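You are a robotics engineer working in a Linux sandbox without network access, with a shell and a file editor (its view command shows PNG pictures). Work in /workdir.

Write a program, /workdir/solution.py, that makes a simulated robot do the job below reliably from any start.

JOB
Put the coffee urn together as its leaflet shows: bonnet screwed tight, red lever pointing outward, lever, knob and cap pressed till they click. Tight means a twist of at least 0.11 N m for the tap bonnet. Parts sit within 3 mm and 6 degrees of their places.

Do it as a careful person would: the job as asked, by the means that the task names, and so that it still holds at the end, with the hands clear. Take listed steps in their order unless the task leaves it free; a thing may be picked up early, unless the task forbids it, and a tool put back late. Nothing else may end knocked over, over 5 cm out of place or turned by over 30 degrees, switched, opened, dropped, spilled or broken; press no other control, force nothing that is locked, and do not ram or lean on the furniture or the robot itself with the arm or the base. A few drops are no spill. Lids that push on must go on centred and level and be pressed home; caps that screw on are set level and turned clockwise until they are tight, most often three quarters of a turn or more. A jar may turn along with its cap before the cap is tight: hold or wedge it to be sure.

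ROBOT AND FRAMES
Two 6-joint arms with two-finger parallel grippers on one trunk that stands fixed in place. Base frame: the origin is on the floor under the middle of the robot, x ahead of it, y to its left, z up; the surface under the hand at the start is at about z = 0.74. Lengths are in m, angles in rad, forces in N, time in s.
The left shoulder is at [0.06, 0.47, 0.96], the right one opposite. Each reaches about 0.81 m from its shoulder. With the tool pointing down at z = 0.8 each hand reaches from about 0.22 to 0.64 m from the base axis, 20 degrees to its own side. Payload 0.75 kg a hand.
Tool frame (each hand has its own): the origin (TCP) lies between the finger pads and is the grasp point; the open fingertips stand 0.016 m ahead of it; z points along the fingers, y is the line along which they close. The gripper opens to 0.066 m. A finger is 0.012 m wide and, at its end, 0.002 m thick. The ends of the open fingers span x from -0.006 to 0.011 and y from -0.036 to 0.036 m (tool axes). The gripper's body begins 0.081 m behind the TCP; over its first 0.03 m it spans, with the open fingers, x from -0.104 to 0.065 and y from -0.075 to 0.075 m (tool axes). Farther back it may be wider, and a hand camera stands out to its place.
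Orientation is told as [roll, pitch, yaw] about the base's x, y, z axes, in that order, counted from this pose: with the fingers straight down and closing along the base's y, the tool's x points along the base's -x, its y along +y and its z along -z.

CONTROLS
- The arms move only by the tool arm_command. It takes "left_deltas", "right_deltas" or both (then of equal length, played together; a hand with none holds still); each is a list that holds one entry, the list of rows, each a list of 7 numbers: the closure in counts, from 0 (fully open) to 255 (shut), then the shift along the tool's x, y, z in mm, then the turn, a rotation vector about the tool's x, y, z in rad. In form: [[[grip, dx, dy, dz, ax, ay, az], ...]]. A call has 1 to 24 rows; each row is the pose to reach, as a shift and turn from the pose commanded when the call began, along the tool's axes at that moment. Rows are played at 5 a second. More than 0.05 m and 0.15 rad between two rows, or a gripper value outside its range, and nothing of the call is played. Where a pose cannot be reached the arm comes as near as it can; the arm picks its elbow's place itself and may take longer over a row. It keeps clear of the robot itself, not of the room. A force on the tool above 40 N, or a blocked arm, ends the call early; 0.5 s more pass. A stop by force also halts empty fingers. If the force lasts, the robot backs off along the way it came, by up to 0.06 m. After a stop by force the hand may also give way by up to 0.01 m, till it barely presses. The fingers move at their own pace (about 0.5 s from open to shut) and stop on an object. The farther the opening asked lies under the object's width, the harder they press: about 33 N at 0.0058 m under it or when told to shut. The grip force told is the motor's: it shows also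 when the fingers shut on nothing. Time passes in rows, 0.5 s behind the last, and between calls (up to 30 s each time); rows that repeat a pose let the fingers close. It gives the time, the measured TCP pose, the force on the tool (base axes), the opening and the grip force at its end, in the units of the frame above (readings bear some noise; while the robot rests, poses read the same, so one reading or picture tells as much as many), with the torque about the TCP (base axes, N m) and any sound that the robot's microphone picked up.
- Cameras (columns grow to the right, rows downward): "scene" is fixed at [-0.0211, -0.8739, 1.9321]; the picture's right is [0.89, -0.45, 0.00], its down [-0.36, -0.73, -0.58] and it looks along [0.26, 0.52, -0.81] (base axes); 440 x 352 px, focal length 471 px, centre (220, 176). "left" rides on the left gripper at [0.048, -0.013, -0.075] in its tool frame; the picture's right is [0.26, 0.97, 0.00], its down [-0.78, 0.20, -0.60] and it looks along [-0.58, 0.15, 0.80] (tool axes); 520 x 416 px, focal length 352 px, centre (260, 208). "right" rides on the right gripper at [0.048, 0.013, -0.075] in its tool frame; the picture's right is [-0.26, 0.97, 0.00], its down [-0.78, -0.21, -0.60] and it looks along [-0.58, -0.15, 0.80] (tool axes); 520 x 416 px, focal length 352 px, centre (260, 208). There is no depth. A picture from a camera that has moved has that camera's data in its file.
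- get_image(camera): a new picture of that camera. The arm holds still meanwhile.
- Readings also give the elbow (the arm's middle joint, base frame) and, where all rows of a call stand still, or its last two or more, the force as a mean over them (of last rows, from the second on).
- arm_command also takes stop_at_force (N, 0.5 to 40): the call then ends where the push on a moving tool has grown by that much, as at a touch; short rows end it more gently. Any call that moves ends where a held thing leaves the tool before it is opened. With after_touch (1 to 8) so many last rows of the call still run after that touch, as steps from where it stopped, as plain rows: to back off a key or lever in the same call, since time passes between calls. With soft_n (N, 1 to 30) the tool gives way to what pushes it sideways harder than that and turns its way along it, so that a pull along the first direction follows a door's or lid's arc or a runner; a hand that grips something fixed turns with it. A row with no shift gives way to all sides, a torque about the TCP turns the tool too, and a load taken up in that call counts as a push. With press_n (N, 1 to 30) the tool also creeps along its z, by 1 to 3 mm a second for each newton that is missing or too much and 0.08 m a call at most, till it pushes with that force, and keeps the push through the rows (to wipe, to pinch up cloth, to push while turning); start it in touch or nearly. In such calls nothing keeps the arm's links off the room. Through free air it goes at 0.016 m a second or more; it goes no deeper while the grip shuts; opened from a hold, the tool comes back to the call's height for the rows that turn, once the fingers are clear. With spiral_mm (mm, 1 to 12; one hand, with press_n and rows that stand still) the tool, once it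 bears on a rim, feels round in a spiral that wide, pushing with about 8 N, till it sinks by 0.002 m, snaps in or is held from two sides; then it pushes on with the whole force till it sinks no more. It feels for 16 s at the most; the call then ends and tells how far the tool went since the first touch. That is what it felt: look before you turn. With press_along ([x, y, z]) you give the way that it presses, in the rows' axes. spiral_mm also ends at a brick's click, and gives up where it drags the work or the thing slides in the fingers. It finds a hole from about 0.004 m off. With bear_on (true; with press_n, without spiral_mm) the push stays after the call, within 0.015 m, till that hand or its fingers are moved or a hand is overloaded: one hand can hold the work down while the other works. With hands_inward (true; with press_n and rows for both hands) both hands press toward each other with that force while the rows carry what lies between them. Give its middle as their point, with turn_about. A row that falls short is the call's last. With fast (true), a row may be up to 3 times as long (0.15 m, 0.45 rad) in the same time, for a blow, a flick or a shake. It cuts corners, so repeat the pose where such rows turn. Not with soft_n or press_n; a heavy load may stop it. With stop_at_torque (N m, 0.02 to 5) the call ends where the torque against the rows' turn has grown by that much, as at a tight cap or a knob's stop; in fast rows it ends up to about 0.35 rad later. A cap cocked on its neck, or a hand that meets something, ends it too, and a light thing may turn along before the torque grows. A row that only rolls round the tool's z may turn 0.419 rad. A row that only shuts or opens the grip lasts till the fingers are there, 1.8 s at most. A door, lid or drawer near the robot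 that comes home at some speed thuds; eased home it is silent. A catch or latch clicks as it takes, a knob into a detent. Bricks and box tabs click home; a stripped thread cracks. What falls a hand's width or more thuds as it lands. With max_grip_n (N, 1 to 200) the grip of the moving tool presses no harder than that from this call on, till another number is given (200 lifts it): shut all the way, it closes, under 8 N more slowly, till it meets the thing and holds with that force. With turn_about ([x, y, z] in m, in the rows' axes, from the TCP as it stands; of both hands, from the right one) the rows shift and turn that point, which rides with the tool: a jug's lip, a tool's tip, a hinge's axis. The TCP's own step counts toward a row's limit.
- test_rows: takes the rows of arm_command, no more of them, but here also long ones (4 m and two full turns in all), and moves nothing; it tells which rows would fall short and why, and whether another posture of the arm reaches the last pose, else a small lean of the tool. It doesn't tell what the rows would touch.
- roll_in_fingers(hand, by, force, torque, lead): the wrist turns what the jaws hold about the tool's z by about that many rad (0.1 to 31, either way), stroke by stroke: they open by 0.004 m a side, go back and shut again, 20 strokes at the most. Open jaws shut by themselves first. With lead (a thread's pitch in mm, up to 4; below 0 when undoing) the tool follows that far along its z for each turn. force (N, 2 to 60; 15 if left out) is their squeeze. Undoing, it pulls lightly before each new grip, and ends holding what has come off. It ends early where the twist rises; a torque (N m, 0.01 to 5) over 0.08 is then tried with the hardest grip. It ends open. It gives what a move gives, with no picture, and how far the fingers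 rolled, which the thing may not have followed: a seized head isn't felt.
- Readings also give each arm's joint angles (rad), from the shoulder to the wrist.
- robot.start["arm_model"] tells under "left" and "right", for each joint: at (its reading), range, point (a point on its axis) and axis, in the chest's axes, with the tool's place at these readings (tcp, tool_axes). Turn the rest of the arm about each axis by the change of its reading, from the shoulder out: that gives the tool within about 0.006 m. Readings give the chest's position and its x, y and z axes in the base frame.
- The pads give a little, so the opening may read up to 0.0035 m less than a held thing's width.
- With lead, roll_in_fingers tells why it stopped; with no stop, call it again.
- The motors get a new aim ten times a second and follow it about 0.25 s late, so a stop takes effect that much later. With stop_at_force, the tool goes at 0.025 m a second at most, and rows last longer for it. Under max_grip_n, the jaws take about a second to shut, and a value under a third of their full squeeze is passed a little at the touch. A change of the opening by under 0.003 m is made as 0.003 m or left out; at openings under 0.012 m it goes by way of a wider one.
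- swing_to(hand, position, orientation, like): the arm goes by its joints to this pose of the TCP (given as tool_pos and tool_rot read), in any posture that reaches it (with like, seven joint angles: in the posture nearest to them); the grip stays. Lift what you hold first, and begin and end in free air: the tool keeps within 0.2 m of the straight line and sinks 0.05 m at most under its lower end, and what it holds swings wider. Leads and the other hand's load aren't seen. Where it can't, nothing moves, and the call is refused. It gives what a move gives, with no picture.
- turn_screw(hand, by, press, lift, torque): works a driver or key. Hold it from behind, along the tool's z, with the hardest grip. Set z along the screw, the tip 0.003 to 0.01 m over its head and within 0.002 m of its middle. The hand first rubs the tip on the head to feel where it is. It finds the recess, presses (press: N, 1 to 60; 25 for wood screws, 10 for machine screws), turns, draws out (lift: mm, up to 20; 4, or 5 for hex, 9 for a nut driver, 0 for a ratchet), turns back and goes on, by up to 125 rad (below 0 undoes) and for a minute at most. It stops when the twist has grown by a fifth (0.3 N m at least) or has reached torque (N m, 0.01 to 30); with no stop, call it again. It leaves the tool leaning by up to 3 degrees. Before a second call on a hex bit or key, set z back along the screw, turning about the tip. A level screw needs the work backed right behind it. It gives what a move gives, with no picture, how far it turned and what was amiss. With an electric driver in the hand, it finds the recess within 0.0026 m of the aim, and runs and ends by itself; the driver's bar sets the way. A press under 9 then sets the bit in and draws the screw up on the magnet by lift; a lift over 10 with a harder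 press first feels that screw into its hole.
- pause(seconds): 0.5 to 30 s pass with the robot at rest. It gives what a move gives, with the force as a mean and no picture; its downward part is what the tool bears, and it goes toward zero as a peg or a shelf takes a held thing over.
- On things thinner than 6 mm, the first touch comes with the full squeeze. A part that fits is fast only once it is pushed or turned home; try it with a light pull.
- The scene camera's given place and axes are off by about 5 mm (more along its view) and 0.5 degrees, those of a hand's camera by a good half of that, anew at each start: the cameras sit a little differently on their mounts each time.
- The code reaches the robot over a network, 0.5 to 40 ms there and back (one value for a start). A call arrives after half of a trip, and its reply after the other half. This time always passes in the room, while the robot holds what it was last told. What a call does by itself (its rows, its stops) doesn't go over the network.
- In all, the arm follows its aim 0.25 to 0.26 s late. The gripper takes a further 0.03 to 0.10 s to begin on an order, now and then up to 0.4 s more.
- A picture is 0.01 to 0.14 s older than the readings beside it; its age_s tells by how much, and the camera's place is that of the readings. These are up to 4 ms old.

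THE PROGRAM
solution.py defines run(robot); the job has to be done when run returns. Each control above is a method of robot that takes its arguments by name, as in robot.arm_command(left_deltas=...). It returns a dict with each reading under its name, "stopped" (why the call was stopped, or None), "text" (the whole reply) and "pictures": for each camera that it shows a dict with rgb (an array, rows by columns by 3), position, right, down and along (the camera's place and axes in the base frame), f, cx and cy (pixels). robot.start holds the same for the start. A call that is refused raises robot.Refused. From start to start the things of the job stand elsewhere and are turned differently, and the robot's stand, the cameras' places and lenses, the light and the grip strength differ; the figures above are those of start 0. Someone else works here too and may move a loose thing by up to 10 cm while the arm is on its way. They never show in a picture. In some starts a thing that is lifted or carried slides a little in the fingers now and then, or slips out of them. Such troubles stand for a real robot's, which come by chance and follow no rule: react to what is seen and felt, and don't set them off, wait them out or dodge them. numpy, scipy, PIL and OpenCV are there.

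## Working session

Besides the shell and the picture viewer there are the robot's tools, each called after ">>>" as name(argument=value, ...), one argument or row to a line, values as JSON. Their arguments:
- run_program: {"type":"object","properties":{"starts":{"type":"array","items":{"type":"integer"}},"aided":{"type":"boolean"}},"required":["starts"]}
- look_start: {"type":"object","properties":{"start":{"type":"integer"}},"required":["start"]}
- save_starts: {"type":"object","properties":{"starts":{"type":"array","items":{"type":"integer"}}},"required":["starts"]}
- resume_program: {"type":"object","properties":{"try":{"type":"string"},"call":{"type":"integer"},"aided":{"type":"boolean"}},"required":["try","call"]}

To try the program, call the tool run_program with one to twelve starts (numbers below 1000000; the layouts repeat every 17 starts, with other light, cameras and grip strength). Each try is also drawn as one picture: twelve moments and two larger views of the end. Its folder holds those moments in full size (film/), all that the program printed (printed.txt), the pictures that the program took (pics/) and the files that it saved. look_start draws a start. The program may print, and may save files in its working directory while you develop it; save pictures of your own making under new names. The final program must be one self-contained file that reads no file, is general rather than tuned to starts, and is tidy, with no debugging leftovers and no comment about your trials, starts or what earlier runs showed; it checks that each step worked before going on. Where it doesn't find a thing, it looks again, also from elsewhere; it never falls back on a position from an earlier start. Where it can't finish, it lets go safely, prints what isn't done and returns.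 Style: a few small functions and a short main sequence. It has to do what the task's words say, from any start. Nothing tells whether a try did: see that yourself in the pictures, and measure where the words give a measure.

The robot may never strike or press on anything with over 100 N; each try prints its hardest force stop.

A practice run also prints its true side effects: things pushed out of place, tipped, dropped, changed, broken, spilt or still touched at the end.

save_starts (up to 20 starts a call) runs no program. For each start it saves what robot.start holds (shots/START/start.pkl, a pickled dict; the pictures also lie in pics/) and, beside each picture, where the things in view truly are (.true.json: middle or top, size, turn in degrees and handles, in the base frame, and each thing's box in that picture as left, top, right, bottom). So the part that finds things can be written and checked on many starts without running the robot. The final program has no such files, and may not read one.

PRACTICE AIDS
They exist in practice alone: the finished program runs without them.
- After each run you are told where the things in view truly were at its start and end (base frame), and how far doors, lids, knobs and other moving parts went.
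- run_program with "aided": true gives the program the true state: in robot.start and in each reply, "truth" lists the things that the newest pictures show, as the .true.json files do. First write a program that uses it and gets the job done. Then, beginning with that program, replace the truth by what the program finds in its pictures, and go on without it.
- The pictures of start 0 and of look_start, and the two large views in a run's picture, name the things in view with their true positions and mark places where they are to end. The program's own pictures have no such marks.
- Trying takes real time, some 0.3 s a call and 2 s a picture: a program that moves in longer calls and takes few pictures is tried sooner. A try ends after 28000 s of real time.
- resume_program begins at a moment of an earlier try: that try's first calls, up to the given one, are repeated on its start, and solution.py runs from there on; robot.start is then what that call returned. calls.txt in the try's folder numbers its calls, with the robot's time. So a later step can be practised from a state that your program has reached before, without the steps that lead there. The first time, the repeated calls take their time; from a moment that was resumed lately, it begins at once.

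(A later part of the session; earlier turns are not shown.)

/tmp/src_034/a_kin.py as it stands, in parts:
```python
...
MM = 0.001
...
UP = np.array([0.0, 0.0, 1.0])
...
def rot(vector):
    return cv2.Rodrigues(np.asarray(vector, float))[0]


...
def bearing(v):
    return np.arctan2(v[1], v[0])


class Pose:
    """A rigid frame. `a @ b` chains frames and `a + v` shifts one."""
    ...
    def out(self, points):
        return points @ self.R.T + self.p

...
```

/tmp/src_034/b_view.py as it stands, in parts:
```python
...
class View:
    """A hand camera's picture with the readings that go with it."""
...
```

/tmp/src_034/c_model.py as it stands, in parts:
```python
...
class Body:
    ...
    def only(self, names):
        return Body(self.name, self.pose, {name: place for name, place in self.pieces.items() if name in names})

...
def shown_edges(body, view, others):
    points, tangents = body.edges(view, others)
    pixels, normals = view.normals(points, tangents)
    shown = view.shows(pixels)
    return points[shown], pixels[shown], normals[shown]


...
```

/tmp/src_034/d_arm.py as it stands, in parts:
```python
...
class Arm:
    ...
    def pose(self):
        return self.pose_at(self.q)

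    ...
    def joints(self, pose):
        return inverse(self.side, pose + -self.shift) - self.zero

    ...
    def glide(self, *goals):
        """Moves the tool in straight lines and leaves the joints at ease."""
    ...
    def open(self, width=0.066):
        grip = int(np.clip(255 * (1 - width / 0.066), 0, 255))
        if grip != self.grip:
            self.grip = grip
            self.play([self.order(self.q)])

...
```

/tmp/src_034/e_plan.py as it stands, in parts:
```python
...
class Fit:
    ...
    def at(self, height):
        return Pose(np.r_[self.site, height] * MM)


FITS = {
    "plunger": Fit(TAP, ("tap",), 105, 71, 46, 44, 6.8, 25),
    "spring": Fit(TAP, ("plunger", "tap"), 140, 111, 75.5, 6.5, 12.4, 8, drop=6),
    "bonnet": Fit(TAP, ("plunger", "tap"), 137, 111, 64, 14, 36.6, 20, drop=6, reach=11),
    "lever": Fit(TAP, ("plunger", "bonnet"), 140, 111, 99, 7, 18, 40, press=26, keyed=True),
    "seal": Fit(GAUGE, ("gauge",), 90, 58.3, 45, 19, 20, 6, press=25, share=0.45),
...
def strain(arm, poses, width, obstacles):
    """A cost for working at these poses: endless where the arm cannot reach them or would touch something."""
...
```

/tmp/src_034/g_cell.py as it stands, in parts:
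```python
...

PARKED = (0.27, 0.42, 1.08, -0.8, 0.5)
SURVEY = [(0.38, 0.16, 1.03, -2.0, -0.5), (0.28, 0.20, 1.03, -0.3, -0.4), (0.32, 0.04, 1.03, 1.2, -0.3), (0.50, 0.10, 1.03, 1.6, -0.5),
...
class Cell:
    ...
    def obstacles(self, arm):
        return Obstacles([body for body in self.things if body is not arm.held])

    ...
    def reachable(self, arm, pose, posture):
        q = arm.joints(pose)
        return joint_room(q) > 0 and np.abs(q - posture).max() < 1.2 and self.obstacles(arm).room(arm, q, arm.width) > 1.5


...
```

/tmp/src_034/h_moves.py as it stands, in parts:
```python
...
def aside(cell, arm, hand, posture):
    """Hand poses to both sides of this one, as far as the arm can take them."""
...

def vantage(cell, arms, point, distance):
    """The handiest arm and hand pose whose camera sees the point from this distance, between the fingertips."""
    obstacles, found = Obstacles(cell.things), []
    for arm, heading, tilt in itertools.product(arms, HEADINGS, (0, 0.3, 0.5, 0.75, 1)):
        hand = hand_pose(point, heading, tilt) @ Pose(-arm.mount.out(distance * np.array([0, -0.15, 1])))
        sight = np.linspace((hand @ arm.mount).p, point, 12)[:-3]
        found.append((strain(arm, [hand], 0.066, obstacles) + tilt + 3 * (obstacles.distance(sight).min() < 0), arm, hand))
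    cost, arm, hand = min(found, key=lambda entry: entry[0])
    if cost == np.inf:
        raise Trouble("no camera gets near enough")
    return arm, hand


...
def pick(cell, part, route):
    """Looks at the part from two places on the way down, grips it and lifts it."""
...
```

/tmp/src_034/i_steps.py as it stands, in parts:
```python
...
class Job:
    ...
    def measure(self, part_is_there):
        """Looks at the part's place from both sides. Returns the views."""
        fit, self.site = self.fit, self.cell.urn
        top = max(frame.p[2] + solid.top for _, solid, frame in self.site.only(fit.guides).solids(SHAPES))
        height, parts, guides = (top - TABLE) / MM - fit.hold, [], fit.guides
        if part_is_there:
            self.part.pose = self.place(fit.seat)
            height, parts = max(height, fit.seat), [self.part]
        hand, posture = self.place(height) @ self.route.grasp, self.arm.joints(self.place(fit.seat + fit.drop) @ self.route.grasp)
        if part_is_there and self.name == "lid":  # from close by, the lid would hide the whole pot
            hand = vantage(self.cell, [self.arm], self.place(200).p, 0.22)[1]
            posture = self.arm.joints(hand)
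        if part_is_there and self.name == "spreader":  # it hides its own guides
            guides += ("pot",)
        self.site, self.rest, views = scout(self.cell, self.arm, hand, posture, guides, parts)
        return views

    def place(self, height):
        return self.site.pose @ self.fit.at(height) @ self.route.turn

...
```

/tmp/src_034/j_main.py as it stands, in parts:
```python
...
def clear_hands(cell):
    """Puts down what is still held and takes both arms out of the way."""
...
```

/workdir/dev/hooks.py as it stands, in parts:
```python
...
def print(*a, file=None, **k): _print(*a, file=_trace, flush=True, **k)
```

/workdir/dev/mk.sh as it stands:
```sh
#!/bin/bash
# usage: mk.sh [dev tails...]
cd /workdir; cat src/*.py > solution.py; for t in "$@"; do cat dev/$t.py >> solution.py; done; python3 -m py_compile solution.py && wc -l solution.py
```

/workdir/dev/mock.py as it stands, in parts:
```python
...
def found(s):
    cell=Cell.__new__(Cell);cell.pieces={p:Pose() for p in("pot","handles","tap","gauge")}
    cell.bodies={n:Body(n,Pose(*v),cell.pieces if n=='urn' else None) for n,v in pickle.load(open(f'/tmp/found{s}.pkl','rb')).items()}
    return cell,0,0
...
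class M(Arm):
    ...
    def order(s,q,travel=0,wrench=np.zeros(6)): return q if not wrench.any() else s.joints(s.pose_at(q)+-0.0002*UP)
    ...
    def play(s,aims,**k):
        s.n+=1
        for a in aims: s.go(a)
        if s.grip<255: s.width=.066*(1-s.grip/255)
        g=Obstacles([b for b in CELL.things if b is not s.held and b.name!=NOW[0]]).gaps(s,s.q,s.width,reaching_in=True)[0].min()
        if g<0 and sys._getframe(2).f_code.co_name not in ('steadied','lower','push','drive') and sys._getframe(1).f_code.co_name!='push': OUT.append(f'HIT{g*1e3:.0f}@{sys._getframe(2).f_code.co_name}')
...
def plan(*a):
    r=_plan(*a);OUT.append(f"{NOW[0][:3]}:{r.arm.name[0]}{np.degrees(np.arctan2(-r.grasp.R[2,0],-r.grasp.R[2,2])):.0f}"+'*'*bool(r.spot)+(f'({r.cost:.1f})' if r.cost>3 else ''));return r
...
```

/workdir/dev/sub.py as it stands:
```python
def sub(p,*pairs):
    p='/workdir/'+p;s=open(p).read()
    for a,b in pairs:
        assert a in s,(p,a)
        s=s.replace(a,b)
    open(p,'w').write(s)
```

```bash
cd /workdir/dev; python3 - <<'E'
from sub import sub
sub('src/g_cell.py',("PARKED = (0.27, 0.42, 1.08, -0.8, 0.5)","PARKED = (0.27, 0.42, 1.08, -1.15, 0.6)"))
sub('src/h_moves.py',
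('''def vantage(cell, arms, point, distance):
    """The handiest arm and hand pose whose camera sees the point from this distance, between the fingertips."""''',
'''def vantage(cell, arms, point, distance, slant=0):
    """The handiest arm and hand pose whose camera sees the point from this distance, between the fingertips.
    Hands that are tilted by about `slant` are preferred."""'''),
("obstacles) + tilt + 3 * (obstacles","obstacles) + abs(tilt - slant) + 3 * (obstacles"))
E
cat > t56.py <<'E'
import sys
src=open('mock.py').read().split('for s in map(int')[0]
exec(src)
def view(arm):
    return View(arm,dict(rgb=np.zeros((416,520,3),np.uint8),f=352,cx=260,cy=208))
OUT=[];NOW=['lid'];WAYS=[];LOOKS=[0]
for s in range(17,34):
  for dx in (0,-.1):
    CELL,_,_=found(s);CELL.arms=[M('right'),M('left')]
    urn=CELL.urn;urn.pose=urn.pose+[dx,0,0]
    if urn.pose.p[0]<.4: continue
    for n in list(FITS)[:10]: CELL.bodies.pop(n);CELL.pieces[n]=FITS[n].at(FITS[n].seat)
    lid=CELL.bodies['lid'];lid.pose=urn.pose@FITS['lid'].at(166.5)
    o=[]
    for arm in CELL.arms[1:]:
      for h,d,sl in ((200,.22,0),(130,.26,.5),(130,.26,.75),(120,.3,.75)):
        hand=vantage(CELL,[arm],urn.pose.out(UP*h*MM),d,sl)[1];post=arm.joints(hand)
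        poses=[back(hand,share) for share in (1,1.4,1.9,2.5,0) for back in (behind,stand_off)]
        hand=next((p for p in poses if CELL.reachable(arm,p,post)),None)
        n=np.zeros(3,int)
        for p in aside(CELL,arm,hand,post):
            arm.q=arm.joints(p);v=view(arm)
            n+=[len(shown_edges(urn.only(['pot']),v,[lid,urn])[0]),len(shown_edges(urn.only(set(urn.pieces)-{'pot'}),v,[lid,urn])[0]),len(shown_edges(lid,v,[urn])[0])]
        o.append(f"t{np.pi-hand.lean:.2f} h{np.degrees(bearing(hand.R[:,1])-np.pi/2):4.0f} {n}")
    print(s%17,np.round(urn.pose.p[:2],2),' | '.join(o),flush=True)
E
python3 t56.py
```

```text
0 [ 0.5 -0.1] t0.50 h -45 [ 59 272 581] | t0.50 h -45 [243 499 558] | t0.75 h -15 [179 732 512] | t1.00 h   0 [ 426 1102  396]
0 [ 0.4 -0.1] t0.30 h -60 [ 92 123 572] | t0.50 h -60 [244 376 558] | t0.75 h -15 [179 732 512] | t1.00 h-105 [502 483 396]
1 [ 0.6 -0.1] t0.50 h -45 [ 59 238 581] | t0.50 h -45 [243 480 558] | t0.75 h -15 [181 731 512] | t1.00 h -90 [502 513 396]
1 [ 0.5 -0.1] t0.30 h -60 [ 92 129 572] | t0.50 h -60 [244 377 558] | t0.75 h -15 [181 731 512] | t1.00 h-105 [502 482 396]
2 [ 0.4 -0.0] t0.30 h -60 [ 92 123 572] | t0.50 h -45 [243 499 558] | t0.75 h   0 [149 693 512] | t1.00 h-105 [502 483 396]
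3 [ 0.5 -0.1] t0.50 h -60 [ 59 139 581] | t0.50 h -45 [240 451 558] | t0.75 h -30 [193 477 512] | t1.00 h -90 [501 477 396]
3 [ 0.4 -0.1] t0.50 h -60 [ 59 139 581] | t0.50 h -60 [226 610 558] | t0.75 h -15 [184 654 512] | t1.00 h-105 [502 436 396]
4 [0.5 0.0] t0.30 h -45 [ 92 182 572] | t0.50 h -45 [244 414 558] | t0.75 h   0 [174 709 512] | t1.00 h -90 [502 502 396]
4 [0.4 0.0] t0.30 h -45 [ 92 182 572] | t0.00 h -60 [267 493 604] | t0.00 h -60 [267 493 604] | t1.00 h-105 [501 481 396]
5 [0.6 0.0] t0.50 h -45 [ 59 218 581] | t0.50 h -45 [244 445 558] | t0.75 h   0 [163 707 512] | t1.00 h -90 [502 508 396]
5 [0.5 0.0] t0.30 h -45 [ 92 197 572] | t0.00 h -60 [236 467 668] | t0.00 h -60 [236 467 668] | t1.00 h-105 [501 483 396]
6 [ 0.5 -0.1] t0.50 h -60 [ 59  91 581] | t0.50 h -45 [243 534 558] | t0.75 h -15 [179 723 512] | t1.00 h -90 [502 525 396]
6 [ 0.4 -0.1] t0.30 h -60 [ 92 112 572] | t0.50 h -60 [244 375 558] | t0.75 h -15 [179 723 512] | t1.00 h-105 [502 493 396]
7 [ 0.6 -0.0] t0.50 h -45 [ 59 195 581] | t0.50 h -45 [244 414 558] | t0.75 h -15 [181 728 512] | t1.00 h   0 [ 468 1113  396]
7 [ 0.5 -0.0] t0.30 h -60 [ 92 139 572] | t0.50 h -45 [244 414 558] | t0.75 h   0 [174 709 512] | t1.00 h-105 [501 481 396]
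8 [0.5 0.0] t0.30 h -45 [ 74 386 572] | t0.50 h -45 [237 639 558] | t0.75 h   0 [136 747 512] | t1.00 h -90 [505 549 396]
8 [0.4 0.0] t0.30 h -45 [ 74 386 572] | t0.00 h -60 [248 383 604] | t0.00 h -60 [248 383 604] | t1.00 h-105 [502 502 396]
9 [0.5 0.0] t0.30 h -45 [ 74 386 572] | t0.50 h -45 [237 639 558] | t0.75 h   0 [136 747 512] | t1.00 h   0 [ 376 1135  396]
9 [0.4 0.0] t0.30 h -45 [ 74 386 572] | t0.00 h -60 [227 380 668] | t0.00 h -60 [227 380 668] | t1.00 h-105 [502 502 396]
10 [0.5 0.0] t0.30 h -45 [ 92 182 572] | t0.50 h -45 [244 414 558] | t0.75 h   0 [174 709 512] | t1.00 h-105 [501 481 396]
10 [0.4 0.0] t0.30 h -60 [ 92 139 572] | t0.00 h -60 [267 493 604] | t0.00 h -60 [267 493 604] | t1.00 h-120 [502 469 396]
11 [0.5 0.0] t0.30 h -45 [ 74 386 572] | t0.50 h -45 [237 639 558] | t0.75 h   0 [136 747 512] | t1.00 h-105 [502 502 396]
11 [0.4 0.0] t0.30 h -45 [ 74 386 572] | t0.00 h -60 [248 383 604] | t0.00 h -60 [248 383 604] | t1.00 h-105 [502 502 396]
12 [0.6 0.1] t0.30 h -30 [ 79 317 572] | t0.50 h -30 [240 589 558] | t0.75 h  15 [147 697 512] | t1.00 h -90 [502 496 396]
12 [0.5 0.1] t0.00 h -45 [107 268 554] | t0.00 h -45 [262 414 604] | t0.00 h -45 [262 414 604] | t1.00 h-105 [501 477 396]
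13 [0.6 0.1] t0.30 h -45 [ 92 129 572] | t0.50 h -45 [244 425 558] | t0.75 h   0 [179 709 512] | t1.00 h -90 [502 496 396]
13 [0.5 0.1] t0.30 h -45 [ 92 129 572] | t0.00 h -60 [287 572 611] | t0.00 h -60 [287 572 611] | t1.00 h-105 [501 477 396]
14 [ 0.6 -0.0] t0.50 h -45 [ 55 412 581] | t0.50 h -45 [238 593 558] | t0.75 h -15 [178 714 512] | t1.00 h -90 [505 531 396]
14 [ 0.5 -0.0] t0.30 h -60 [ 92 150 572] | t0.50 h -60 [244 432 558] | t0.75 h -15 [178 714 512] | t1.00 h-105 [502 499 396]
15 [0.6 0.0] t0.50 h -45 [ 53 439 581] | t0.50 h -45 [237 615 558] | t0.75 h -15 [177 714 512] | t1.00 h -90 [505 541 396]
15 [0.5 0.0] t0.30 h -45 [ 75 355 572] | t0.50 h -45 [237 615 558] | t0.75 h   0 [145 737 512] | t1.00 h-105 [502 504 396]
16 [ 0.6 -0.1] t0.50 h -45 [ 59 185 581] | t0.50 h -45 [244 418 558] | t0.75 h -15 [182 731 512] | t1.00 h -90 [502 504 396]
16 [ 0.5 -0.1] t0.30 h -60 [ 92 144 572] | t0.50 h -60 [244 423 558] | t0.75 h -15 [182 731 512] | t1.00 h-105 [501 487 396]
```

```bash
cd /workdir/dev; python3 - <<'E'
from sub import sub
sub('src/i_steps.py',
('''        if part_is_there and self.name == "lid":  # from close by, the lid would hide the whole pot
            hand = vantage(self.cell, [self.arm], self.place(200).p, 0.22)[1]''',
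'''        if part_is_there and self.name == "lid":  # from close by or from above, the lid would hide the whole pot
            hand = vantage(self.cell, [self.arm], self.place(130).p, 0.26, slant=0.5)[1]'''))
E
cd ..; for d in 023_start76 023_start83 023_start84 027_start130; do echo "== $d"; grep -v "  fit" runs/$d/trace.txt | grep -B4 -A8 "slipped" | cut -c1-200 | head -44; done; cat dev/tr.py | head -80
```

```text
== 023_start76
  expect spring v32 0.42
  expect spring v33 0.41
 grip w12.7 g7.1
  TEXT 284.1 stopped in row 6 (left hand): the held thing left the tool; the commanded pose is now the measured one ['stopped in row 6 (left hand): the held thing left the tool; the commanded pose is 
spring: the spring slipped out of the fingers
  MOVED spring v33->v34 [ 8.0 21.0  0.0] to [327.0  63.0 748.0] tilt 0
STOCK t326/362 04:23:56 missing [] []
== spring t326/362 04:23:56
  expect spring v49 0.37
 EXAM spring v49 q0.37 lean 1/0 at [325.0  62.0 750.0] err [-2.0 -1.0  2.0] tv49
 route left c0.3 tilt 10 None
  expect urn v52 0.62
  expect spring v53 0.43
--
  expect pump v158 0.64
  expect pump v159 0.48
 grip w10.8 g28.0
  TEXT 1496.8 stopped in row 6 (right hand): the held thing left the tool; the commanded pose is now the measured one ['stopped in row 6 (right hand): the held thing left the tool; the commanded pose 
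pump: the pump slipped out of the fingers
STOCK t1537/1570 04:51:16 missing [] []
== pump t1537/1570 04:51:16
  expect pump v175 0.59
 EXAM pump v175 q0.59 lean 1/0 at [ 558.0 -500.0  813.0] err [ 2.0 -1.0 -0.0] tv175
 route right c1.9 tilt 50 None
  expect urn v178 0.70
  expect pump v179 0.59
  expect pump v180 0.49
== 023_start83
  expect lever v66 0.55
  expect lever v67 0.57
 grip w16.9 g32.9
  TEXT 596.4 stopped in row 5 (right hand): the held thing left the tool; the commanded pose is now the measured one ['stopped in row 5 (right hand): the held thing left the tool; the commanded pose i
lever: the lever slipped out of the fingers
  MOVED lever v67->v68 [36.0 15.0 -4.0] to [ 350.0 -166.0  750.0] tilt 180
STOCK t639/673 04:32:09 missing [] ["lever off 1 fallen False {'name': 'tap lever', 'centre': [0.35, -0.166, 0.75], 'size': [0.018, 0.051, 0.02], 'yaw': -91.0, 'tilt': 180, 'foot_top_z': [0.74, 0.76],
== lever t639/673 04:32:09
  expect lever v83 0.58
 EXAM lever v83 q0.58 lean 179/180 at [ 350.0 -165.0  751.0] err [-0.0  1.0  1.0] tv83
 route right c16.3 tilt 180 [300.0 -41.0 760.0]
  expect lever v84 0.57
  MOVED lever v84->v85 [-14.0  87.0   0.0] to [336.0 -79.0 750.0] tilt 180
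== 023_start84
  push r 18 left [-0.6  0.3  5.6] F [ 4.4  4.1 19.6] w10.6
  push r 19 left [-1.8 -0.9  3.4] F [ 2.6  3.5 21.0] w10.8
  push r 19 left [-4.4 -6.5 -5.0] F [-0.3  0.5 22.2] w8.1
  TEXT 794.3 stopped in row 4 (right hand): the held thing left the tool; the commanded pose is now the measured one ['stopped in row 4 (right hand): the held thing left the tool; the commanded pose i
seal: the seal slipped out of the fingers
STOCK t841/877 04:38:50 missing ['seal'] []
== seal t841/877 04:38:50
  expect urn v103 0.52
  expect seal v103 0.62
 INSPECT seal True 1.29 d[-0.4  0.7  3.8] lean 0.9 yaw -0 fast False TRUE v103 d[-1.3 -0.5  4.8] tilt 4 yaw 154 urn [559.0 -53.0] -89.0 0
  expect urn v105 0.57
  expect seal v105 0.62
 INSPECT seal True 1.28 d[-0.4  0.7  3.7] lean 0.9 yaw -0 fast False TRUE v105 d[-1.3 -0.5  4.8] tilt 4 yaw 154 urn [559.0 -53.0] -89.0 0
== 027_start130
  expect basket v123 0.65
  expect basket v124 0.64
 grip w19.1 g26.2
  TEXT 1097.6 stopped in row 6 (right hand): the held thing left the tool; the commanded pose is now the measured one ['stopped in row 6 (right hand): the held thing left the tool; the commanded pose 
basket: the basket slipped out of the fingers
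STOCK t1152/1195 12:48:31 missing [] []
== basket t1152/1195 12:48:31
  expect basket v146 0.59
 EXAM basket v146 q0.59 lean 0/0 at [ 547.0 -271.0  770.0] err [-2.0 -0.0  2.0] tv146
 route right c2.3 tilt 40 None
  expect urn v149 0.62
  expect basket v150 0.66
  expect basket v151 0.63
import traceback, os
def now(cell=None): return f"t{CELL[0].arms[0].reply['t']:.0f}/{CELL[0].arms[1].reply['t']:.0f} {time.strftime('%X')}"
CELL = []
def rel(name):
    t, u = TRUTH.get(name), TRUTH.get('urn')
    if not t or not u: return ''
    up = true_pose(u); f = FITS[name]; c = up.into(np.array(t['centre'])) * 1000 - np.r_[f.site, f.seat + SHAPES[name][0].top * 500]
    if name == 'lever': c[0] -= 16
    return f"TRUE v{t['view']} d{c} tilt {t['tilt']} yaw {wrap(np.radians(t['yaw'] - u['yaw'])) * 57.3:.0f} urn {(up.p * 1000).round()[:2]} {u['yaw']} {u['tilt']}"
def wrapped(name, after=None, before=None):
    inner = globals()[name]
    def outer(*a, **k):
        if before: before(*a, **k)
        r = inner(*a, **k)
        if after: after(r, *a, **k)
        return r
    globals()[name] = outer
def lat(job): return (job.part.pose.p - job.place(job.height).p)[:2] * 1000
def tilt_of(g): return round(np.degrees(np.arctan2(-g.R[2,0], -g.R[2,2])))
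def _stock(r, cell):
    SURVEYED[0] = 0; out = []
    for n, b in cell.bodies.items():
        if n in TRUTH:
            c = b.pose.out(UP * SHAPES[n][0].top / 2 + [.016 * (n == 'lever'), 0, 0]) if n != 'urn' else b.pose.p
            e = norm((c - (TRUTH[n]['centre'] if n != 'urn' else true_pose(TRUTH[n]).p))[:2]) * 1e3
            if e > 8 or b.fallen != (TRUTH[n]['tilt'] > 50): out.append(f"{n} off {e:.0f} fallen {b.fallen} {TRUTH[n]}")
    print('STOCK', now(), 'missing', [n for n in FITS if n not in cell.bodies and n not in cell.pieces], out)
wrapped('take_stock', _stock, lambda cell: SURVEYED.__setitem__(0, 1e9))
wrapped('clear_hands', None, lambda cell: CELL or CELL.append(cell))
wrapped('fit_part', lambda r, cell, n, again: dump(cell), lambda cell, n, again: print('==', n, now()))
wrapped('plan', lambda r, *a: print(f' route {r.arm.name} c{r.cost:.1f} tilt {tilt_of(r.grasp)}', r.spot and (r.spot.p * 1000).round()))
wrapped('grip', lambda r, arm, part, fit: print(f" grip w{arm.width * 1000:.1f} g{arm.reply[arm.name + '_grasp_force']}"))
wrapped('clarity', lambda r, b, v, o: print(f"  expect {b.name} v{v[-1].index} {r:.2f}"))
wrapped('engage', lambda r, job: print(f' engaged h{job.height:.1f} lat', lat(job)))
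wrapped('lower', lambda r, arm, goal: print(f' lowered {arm.name[0]} left', (arm.pose.p - goal.p) * 1000, 'F', force(arm)))
wrapped('push', lambda r, arm, goal, F: print(f'  push {arm.name[0]} {-F[2]:.0f} left', (arm.pose.p - goal.p) * 1000, 'F', force(arm), f'w{arm.width * 1000:.1f}'))
wrapped('screw', lambda r, job: print(f' screwed h{job.height:.1f}', np.round(np.array(job.twists) * 100).astype(int), job.fastened))
wrapped('follow', lambda r, job, h: print(f'  follow {r} h{job.height:.1f} at', job.place(0).p[:2] * 1000, rel('bonnet')[:40]))
wrapped('set_on_thread', lambda r, job: print(f' on thread h{job.height:.1f}'))
wrapped('tamp', None, lambda job, f: print(' TAMP'))
wrapped('grip_again', None, lambda job: print(' AGAIN'))
def _insp(r, job):
    e = job.place(job.fit.seat).inv() @ job.part.pose; d = job.route.turn.R @ e.p * 1000
    print(f' INSPECT {job.name} {r} {job.error:.2f} d{d} lean {np.degrees(e.lean):.1f} yaw {np.degrees(e.yaw):.0f} fast {job.fastened}', rel(job.name))
wrapped('find_on_urn', _insp)
_look2 = Arm.look; SEEN = {}
def look(self):
    v = _look2(self)
    for n, t in TRUTH.items():
        if t['view'] == v.index:
            c = np.array(t['centre']); held = any(a.held and a.held.name == n for a in CELL[0].arms)
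            if n in SEEN and not held and not SEEN[n][1] and norm(c - SEEN[n][0]) > 0.005: print('  MOVED', n, f'v{SEEN[n][2]}->v{v.index}', ((c - SEEN[n][0]) * 1000).round(), 'to', (c * 1000).round(), 'tilt', t['tilt'])
            SEEN[n] = c, held, v.index
    return v
Arm.look = look
def _hold(r, arm, view, others=()):
    t = TRUTH.get(arm.held.name)
    if t and t['view'] == view.index:
        c = arm.held.pose.out(UP * SHAPES[arm.held.name][0].top / 2 + [.016 * (arm.held.name == 'lever'), 0, 0])
        print('  hold err', (c - t['centre']) * 1000, f"lean {np.degrees(arm.held.pose.lean):.0f}/{t['tilt']} w{arm.width * 1000:.1f}")
wrapped('check_hold', _hold)
def _exam(r, cell, part):
    t = TRUTH.get(part.name, {}); c = part.pose.out(UP * SHAPES[part.name][0].top / 2 + [.016 * (part.name == 'lever'), 0, 0])
    print(f" EXAM {part.name} v{len(LOG['views']) - 1} q{r:.2f} lean {np.degrees(part.pose.lean):.0f}/{t.get('tilt')} at", (c * 1000).round(), 'err', ((c - t.get('centre', 0)) * 1000).round(), f"tv{t.get('view')}")
wrapped('examine', _exam)
_jump = Arm.jump
def jump(self, aim):
    q = self.q; _jump(self, aim)
    if np.abs(aim - q).max() > .1 or self.aim is not aim: print('  jump', self.name[0], self.aim is aim, q * 57.3, aim * 57.3, self.reply['stopped'])
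Arm.jump = jump
_run = run
def run(robot):
    try: _run(robot)
    except Exception: traceback.print_exc(file=_trace); traceback.print_exc()
    print('END', now()); dump(CELL[0])
    _print(' | '.join(l.strip() for l in open('trace.txt') if not l.startswith((' ', '==', 'STOCK', 'PROBE', 'PUSH')))[-400:])
```

```bash
cd /workdir/dev; cat drops.py; cat hooks.py; grep -n "pick\b" *.py | head
```

```text
# ===== dev: drop parts on purpose, then recover them to a state with a direct route
def run(robot):
    try:
        cell = Cell(robot); CELL.append(cell); take_stock(cell)
        seed = int(abs(robot.start['right_tool_pos'][0]) * 1e5); rng = np.random.default_rng(seed)
        names = ['lever', 'cap', 'lever', 'bonnet', 'lever', 'knob']
        for name in names:
            print('==', name, now())
            try:
                part = cell.bodies[name]; route = plan(cell.arms, part, cell.urn, cell.things); arm = route.arm
                pick(cell, part, route)
                spot = next(free_spots(part, cell.urn, cell.things)) if name != 'lever' else part.pose.p * [1, 1, 0] + TABLE * UP
                for _ in range(1000):
                    hand = hand_pose(spot + [0.02 * (name != 'lever'), 0, rng.uniform(.05, .09)], rng.uniform(-3, 3), rng.uniform(-1.1, 1.1))
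                    if (hand @ arm.in_hand).lean > (0.9 if name != 'lever' else rng.uniform(0, 1)) and strain(arm, [hand], .066, cell.obstacles(arm)) < 2: break
                else: hand = arm.pose
                cell.travel(arm, hand, arm.joints(hand)); release(arm, 0.066)
            except Trouble as e: print('drop failed', e)
            for attempt in range(3):
                try:
                    clear_hands(cell); take_stock(cell); 0
                    part = find_again(cell, name); cell.bodies[name] = part
                    for _ in range(6):
                        if not part.fallen: break
                        route = plan(cell.arms, part, cell.urn, cell.things)
                        pick(cell, part, route)
                        if not route.spot: set_aside(cell, route.arm); break
                        set_down(cell, route.arm, route.spot)
                        if examine(cell, part) < 0.28: raise Trouble('rolled away')
                    break
                except (Trouble, robot.Refused) as e: print(name, e)
            dump(cell)
    except Exception: traceback.print_exc(file=_trace); traceback.print_exc()
    print('END', now()); dump(CELL[0])


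# ===== dev hooks
import pickle, time, copy
LOG = dict(views=[], fits=[], moves=[], notes=[])
TRUTH = {}
NAMES={'coffee urn':'urn','tap plunger':'plunger','tap spring':'spring','tap bonnet':'bonnet','tap lever':'lever','gauge seal':'seal','gauge tube':'tube','gauge cap':'cap','pump tube':'pump','grounds basket':'basket','water spreader':'spreader','urn lid':'lid','sight knob':'knob'}
np.set_printoptions(precision=1, suppress=True, linewidth=200, floatmode='fixed')
def true_pose(t):
    n=t['name'];R=rot_z(np.radians(t['yaw']-90));p=np.r_[t['centre'][:2],t['foot_top_z'][0]]
    if n=='coffee urn': p=p+R@[-.027,-.026,0]
    if n=='tap lever': p=p+R@[-.0165,0,0]
    return Pose(p,R)
def plain(b): return dict(name=b.name, pose=(b.pose.p.copy(), b.pose.R.copy()), pieces={k:(v.p.copy(), v.R.copy()) for k,v in b.pieces.items()}, cov=b.covariance.copy())
def _look(self):
    r = self.robot.get_image(camera=self.name); pic = r['pictures'][self.name]
    v = View(self, pic); v.index = len(LOG['views'])
    for t in r.get('truth') or []:
        if t['name'] in NAMES: TRUTH[NAMES[t['name']]] = dict(t, view=v.index)
    LOG['views'].append(dict(arm=self.name, q=self.q, width=self.width, f=pic['f'], cx=pic['cx'], cy=pic['cy'], t=self.reply['t'], truth=r.get('truth'),
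        jpg=cv2.imencode('.png', pic['rgb'])[1]))
    return v
Arm.look = _look
_refit = refit
VERBOSE = True; SURVEYED = [0]
def refit(body, views, others=(), **k):
    before = plain(body); p0 = body.pose; view = views[-1]
    q = _refit(body, views, others, **k)
    import sys
    f = sys._getframe(1); tag = f.f_code.co_name
    if tag == 'refit_among': tag = sys._getframe(2).f_code.co_name + '*'
    LOG['fits'].append(dict(view=view.index, views=[v.index for v in views], tag=tag, before=before, after=plain(body), quality=q, others=[plain(o) for o in others if o is not body]))
    if VERBOSE and view.index >= SURVEYED[0]: print(f"  fit{len(LOG['fits'])-1} v{view.index} {tag} {'+'.join(list(body.pieces)[:2])} q{q:.2f} d", p0.twist_to(body.pose)*[1e3,1e3,1e3,57.3,57.3,57.3])
    return q
_play = Arm.play
def play(self, aims, **options):
    q0 = self.q; _play(self, aims, **options); r = self.reply; n = self.name
    extra = [l for l in r['text'].split('\n') if not l.startswith(('t:', 'left_', 'right_', 'chest', 'left joints allow', 'right joints allow')) and l.strip()]
    LOG['moves'].append(dict(arm=n, q0=q0, aims=np.array(aims), q=self.q, trim=self.trim.copy(), F=r[n+'_contact_force'], T=r[n+'_wrist_torque'], t=r['t'], w=self.width, g=r[n+'_grasp_force'], extra=extra, held=self.held and self.held.name))
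    extra = [l for l in extra if 'picture' not in l.lower() and not l.startswith(('truth', 'stops so far'))]
    if extra or r['stopped']: print('  TEXT', r['t'], r['stopped'], [e[:150] for e in extra[:3]])
Arm.play = play
def dump(cell):
    LOG['cal'] = {a.name: dict(zero=a.zero, shift=a.shift, mount=(a.mount.p, a.mount.R), table_colour=a.table_colour) for a in cell.arms}
    pickle.dump(LOG, open('log.pkl', 'wb'))
def force(arm): return np.array(arm.reply[arm.name+'_contact_force'])
_print, _trace = print, open('trace.txt', 'w')
def print(*a, file=None, **k): _print(*a, file=_trace, flush=True, **k)
drops.py:13:                pick(cell, part, route)
drops.py:28:                        pick(cell, part, route)
m1.py:17:        pick(cell, part, route); set_down(cell, route)
m1.py:20:    pick(cell, part, route)
m3.py:21:        pick(cell, part, route); set_down(cell, route)
m3.py:25:    pick(cell, part, route)
scatter.py:12:                pick(cell, part, route); O = cell.obstacles(arm)
shp.py:4:def groups(name,tags=('pick',),runs=RUNS):
shp.py:9:            if name in f['after']['pieces'] and any(t in f['tag'] for t in tags) and 'views' in f and (len(f['views'])>1 or 'pick' not in f['tag']):
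shp.py:40:    G=groups('lever',('pick','check_hold'));print(len(G))
```

```bash
cd /workdir/dev; cat > slips.py <<'E'


# ===== dev: let every part fall after its first lift, then do the job
_take, _fit = take_stock, fit_part
def take_stock(cell):
    _take(cell)
    if cell.surveys > 1: return
    rng, lifted = np.random.default_rng(), {}
    for name in FITS:
        print('== drop', name, now())
        try:
            part = cell.bodies[name]; route = plan(cell.arms, part, cell.urn, cell.things); arm, before = route.arm, part.pose
            pick(cell, part, route)
            if name == 'lever':
                for _ in range(200):
                    angle = rng.uniform(.4, 1.0)
                    hand = Pose(part.pose.p, rot(angle * part.pose.R[:, 1])) @ (arm.pose + -part.pose.p) + 0.012 * UP
                    if strain(arm, [arm.pose, hand], .03, cell.obstacles(arm)) < 3: arm.glide(hand); break
            lifted[name], arm.held = part.pose, None
            arm.open(max(arm.width, route.fit.width * MM) + 0.005); arm.play([arm.order(arm.q)] * 3)
            arm.glide(arm.pose + 0.05 * UP); part.pose = before
        except Trouble as e:
            print('drop failed', e)
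            clear_hands(cell)
    for name, pose in lifted.items(): cell.bodies[name].pose = pose
    clear_hands(cell); _take(cell)
def fit_part(cell, name, again): _fit(cell, name, True)
E
./mk.sh hooks tr slips; cd ..; cd dev; (timeout 280 python3 mock.py 17 19 21 23 25 > /tmp/m1.txt 2>&1 &  timeout 280 python3 mock.py 20 27 29 30 32 > /tmp/m2.txt 2>&1; wait); cat /tmp/m1.txt /tmp/m2.txt
```

```text
2104 solution.py
0 plu:r10 spr:r20 bon:r20 lev:r10* lev:r10 [r17 e1.4] sea:r20 [l26 e1.2] tub:r10 cap:r-0 [r17 e1.4] [l26 e1.2] pum:r30 bas:r20 spr:l40 lid:l40 kno:l40 [r34 e1.1] [132] [283, 96] 28s
2 plu:r-50*(9.3) plu:r10 spr:r10 bon:r20 lev:r-0 [l9 e1.3] sea:r20 [l26 e1.6] tub:r-0 cap:r10 [r9 e1.4] [l26 e1.6] pum:r30 bas:r20 spr:l20 lid:l20 kno:l20 [r26 e1.0] [132] [276, 107] 33s
4 plu:r20 spr:r20 bon:r30 lev:r20 [l17 e1.4] sea:r30 [l26 e1.5] HIT-0@settle tub:r20 cap:r20 [r26 e1.1] [l26 e1.5] pum:r50 bas:r40 spr:l30 lid:l30 kno:l30 [l34 e1.0] [128] [243, 114] 18s
6 plu:r10 spr:r20 bon:r20 lev:r-0 [r9 e1.3] sea:r20 [l34 e1.2] tub:r-0 cap:r-20 [r9 e1.2] [l34 e1.2] pum:r30 bas:r20 spr:r40 lid:l50 kno:l50 [r34 e1.2] [128] [288, 75] 18s
8 plu:r30 spr:r20* spr:l10 bon:r40 lev:r-0* lev:l-0 [l9 e1.3] sea:r-80*(6.2) sea:r50*(3.9) sea:r20 [l26 e1.4] tub:r10 cap:r10 [r26 e1.3] [l26 e1.4] pum:r50 bas:r40 spr:l30 lid:l30 kno:l30 [l34 e1.0] [146] [266, 163] 111s
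3 plu:r10 spr:r10 bon:r20 lev:r-20* lev:r-0 [r9 e1.5] sea:r30 [l34 e0.9] HIT-0@settle tub:r10 cap:r10 [r17 e1.1] [l34 e0.9] pum:r30 bas:r20 spr:r40 lid:l50 kno:l50 [r34 e1.2] [132] [301, 74] 26s
10 plu:r10 spr:r10 bon:r20 lev:r-20* lev:l-0 [l17 e1.4] sea:r20 [l26 e1.5] tub:r10 cap:r10 [r17 e1.1] [l26 e1.5] pum:r40 bas:r30 spr:l30 lid:l30 kno:l30 [l34 e1.0] [131] [233, 142] 28s
12 plu:r40 spr:r40 bon:r20* bon:l20 lev:r10* lev:l-0 [l9 e1.4] sea:r30 ROOM2.67/0.01 [l26 e1.6] HIT-0@settle tub:r40 cap:r20*(3.7) cap:r40 [r43 e0.9] [l26 e1.6] pum:r20* pum:l30 bas:r10* bas:l20 spr:l20 lid:l20 kno:l30 [l34 e1.1] [145] [191, 244] 61s
13 plu:r30 spr:r10* spr:l10 bon:r40 lev:r-0* lev:l10 [l17 e1.3] sea:r30 [l26 e1.4] HIT-0@settle tub:r30 cap:r30 [r43 e1.1] [l26 e1.4] pum:r20* pum:l40 bas:r10* bas:l30 spr:l30 lid:l30 kno:l40 [l43 e1.1] [143] [217, 205] 53s
15 plu:r30 spr:r30 bon:r40 lev:r40 [l17 e1.2] sea:r50*(3.7) sea:r30 [l26 e1.1] HIT-0@settle tub:r20 cap:r20 [r26 e1.1] [l26 e1.1] pum:r50 bas:r40(3.5) spr:l40 lid:l40 kno:l40 [l52 e1.0] [134] [268, 116] 56s
```

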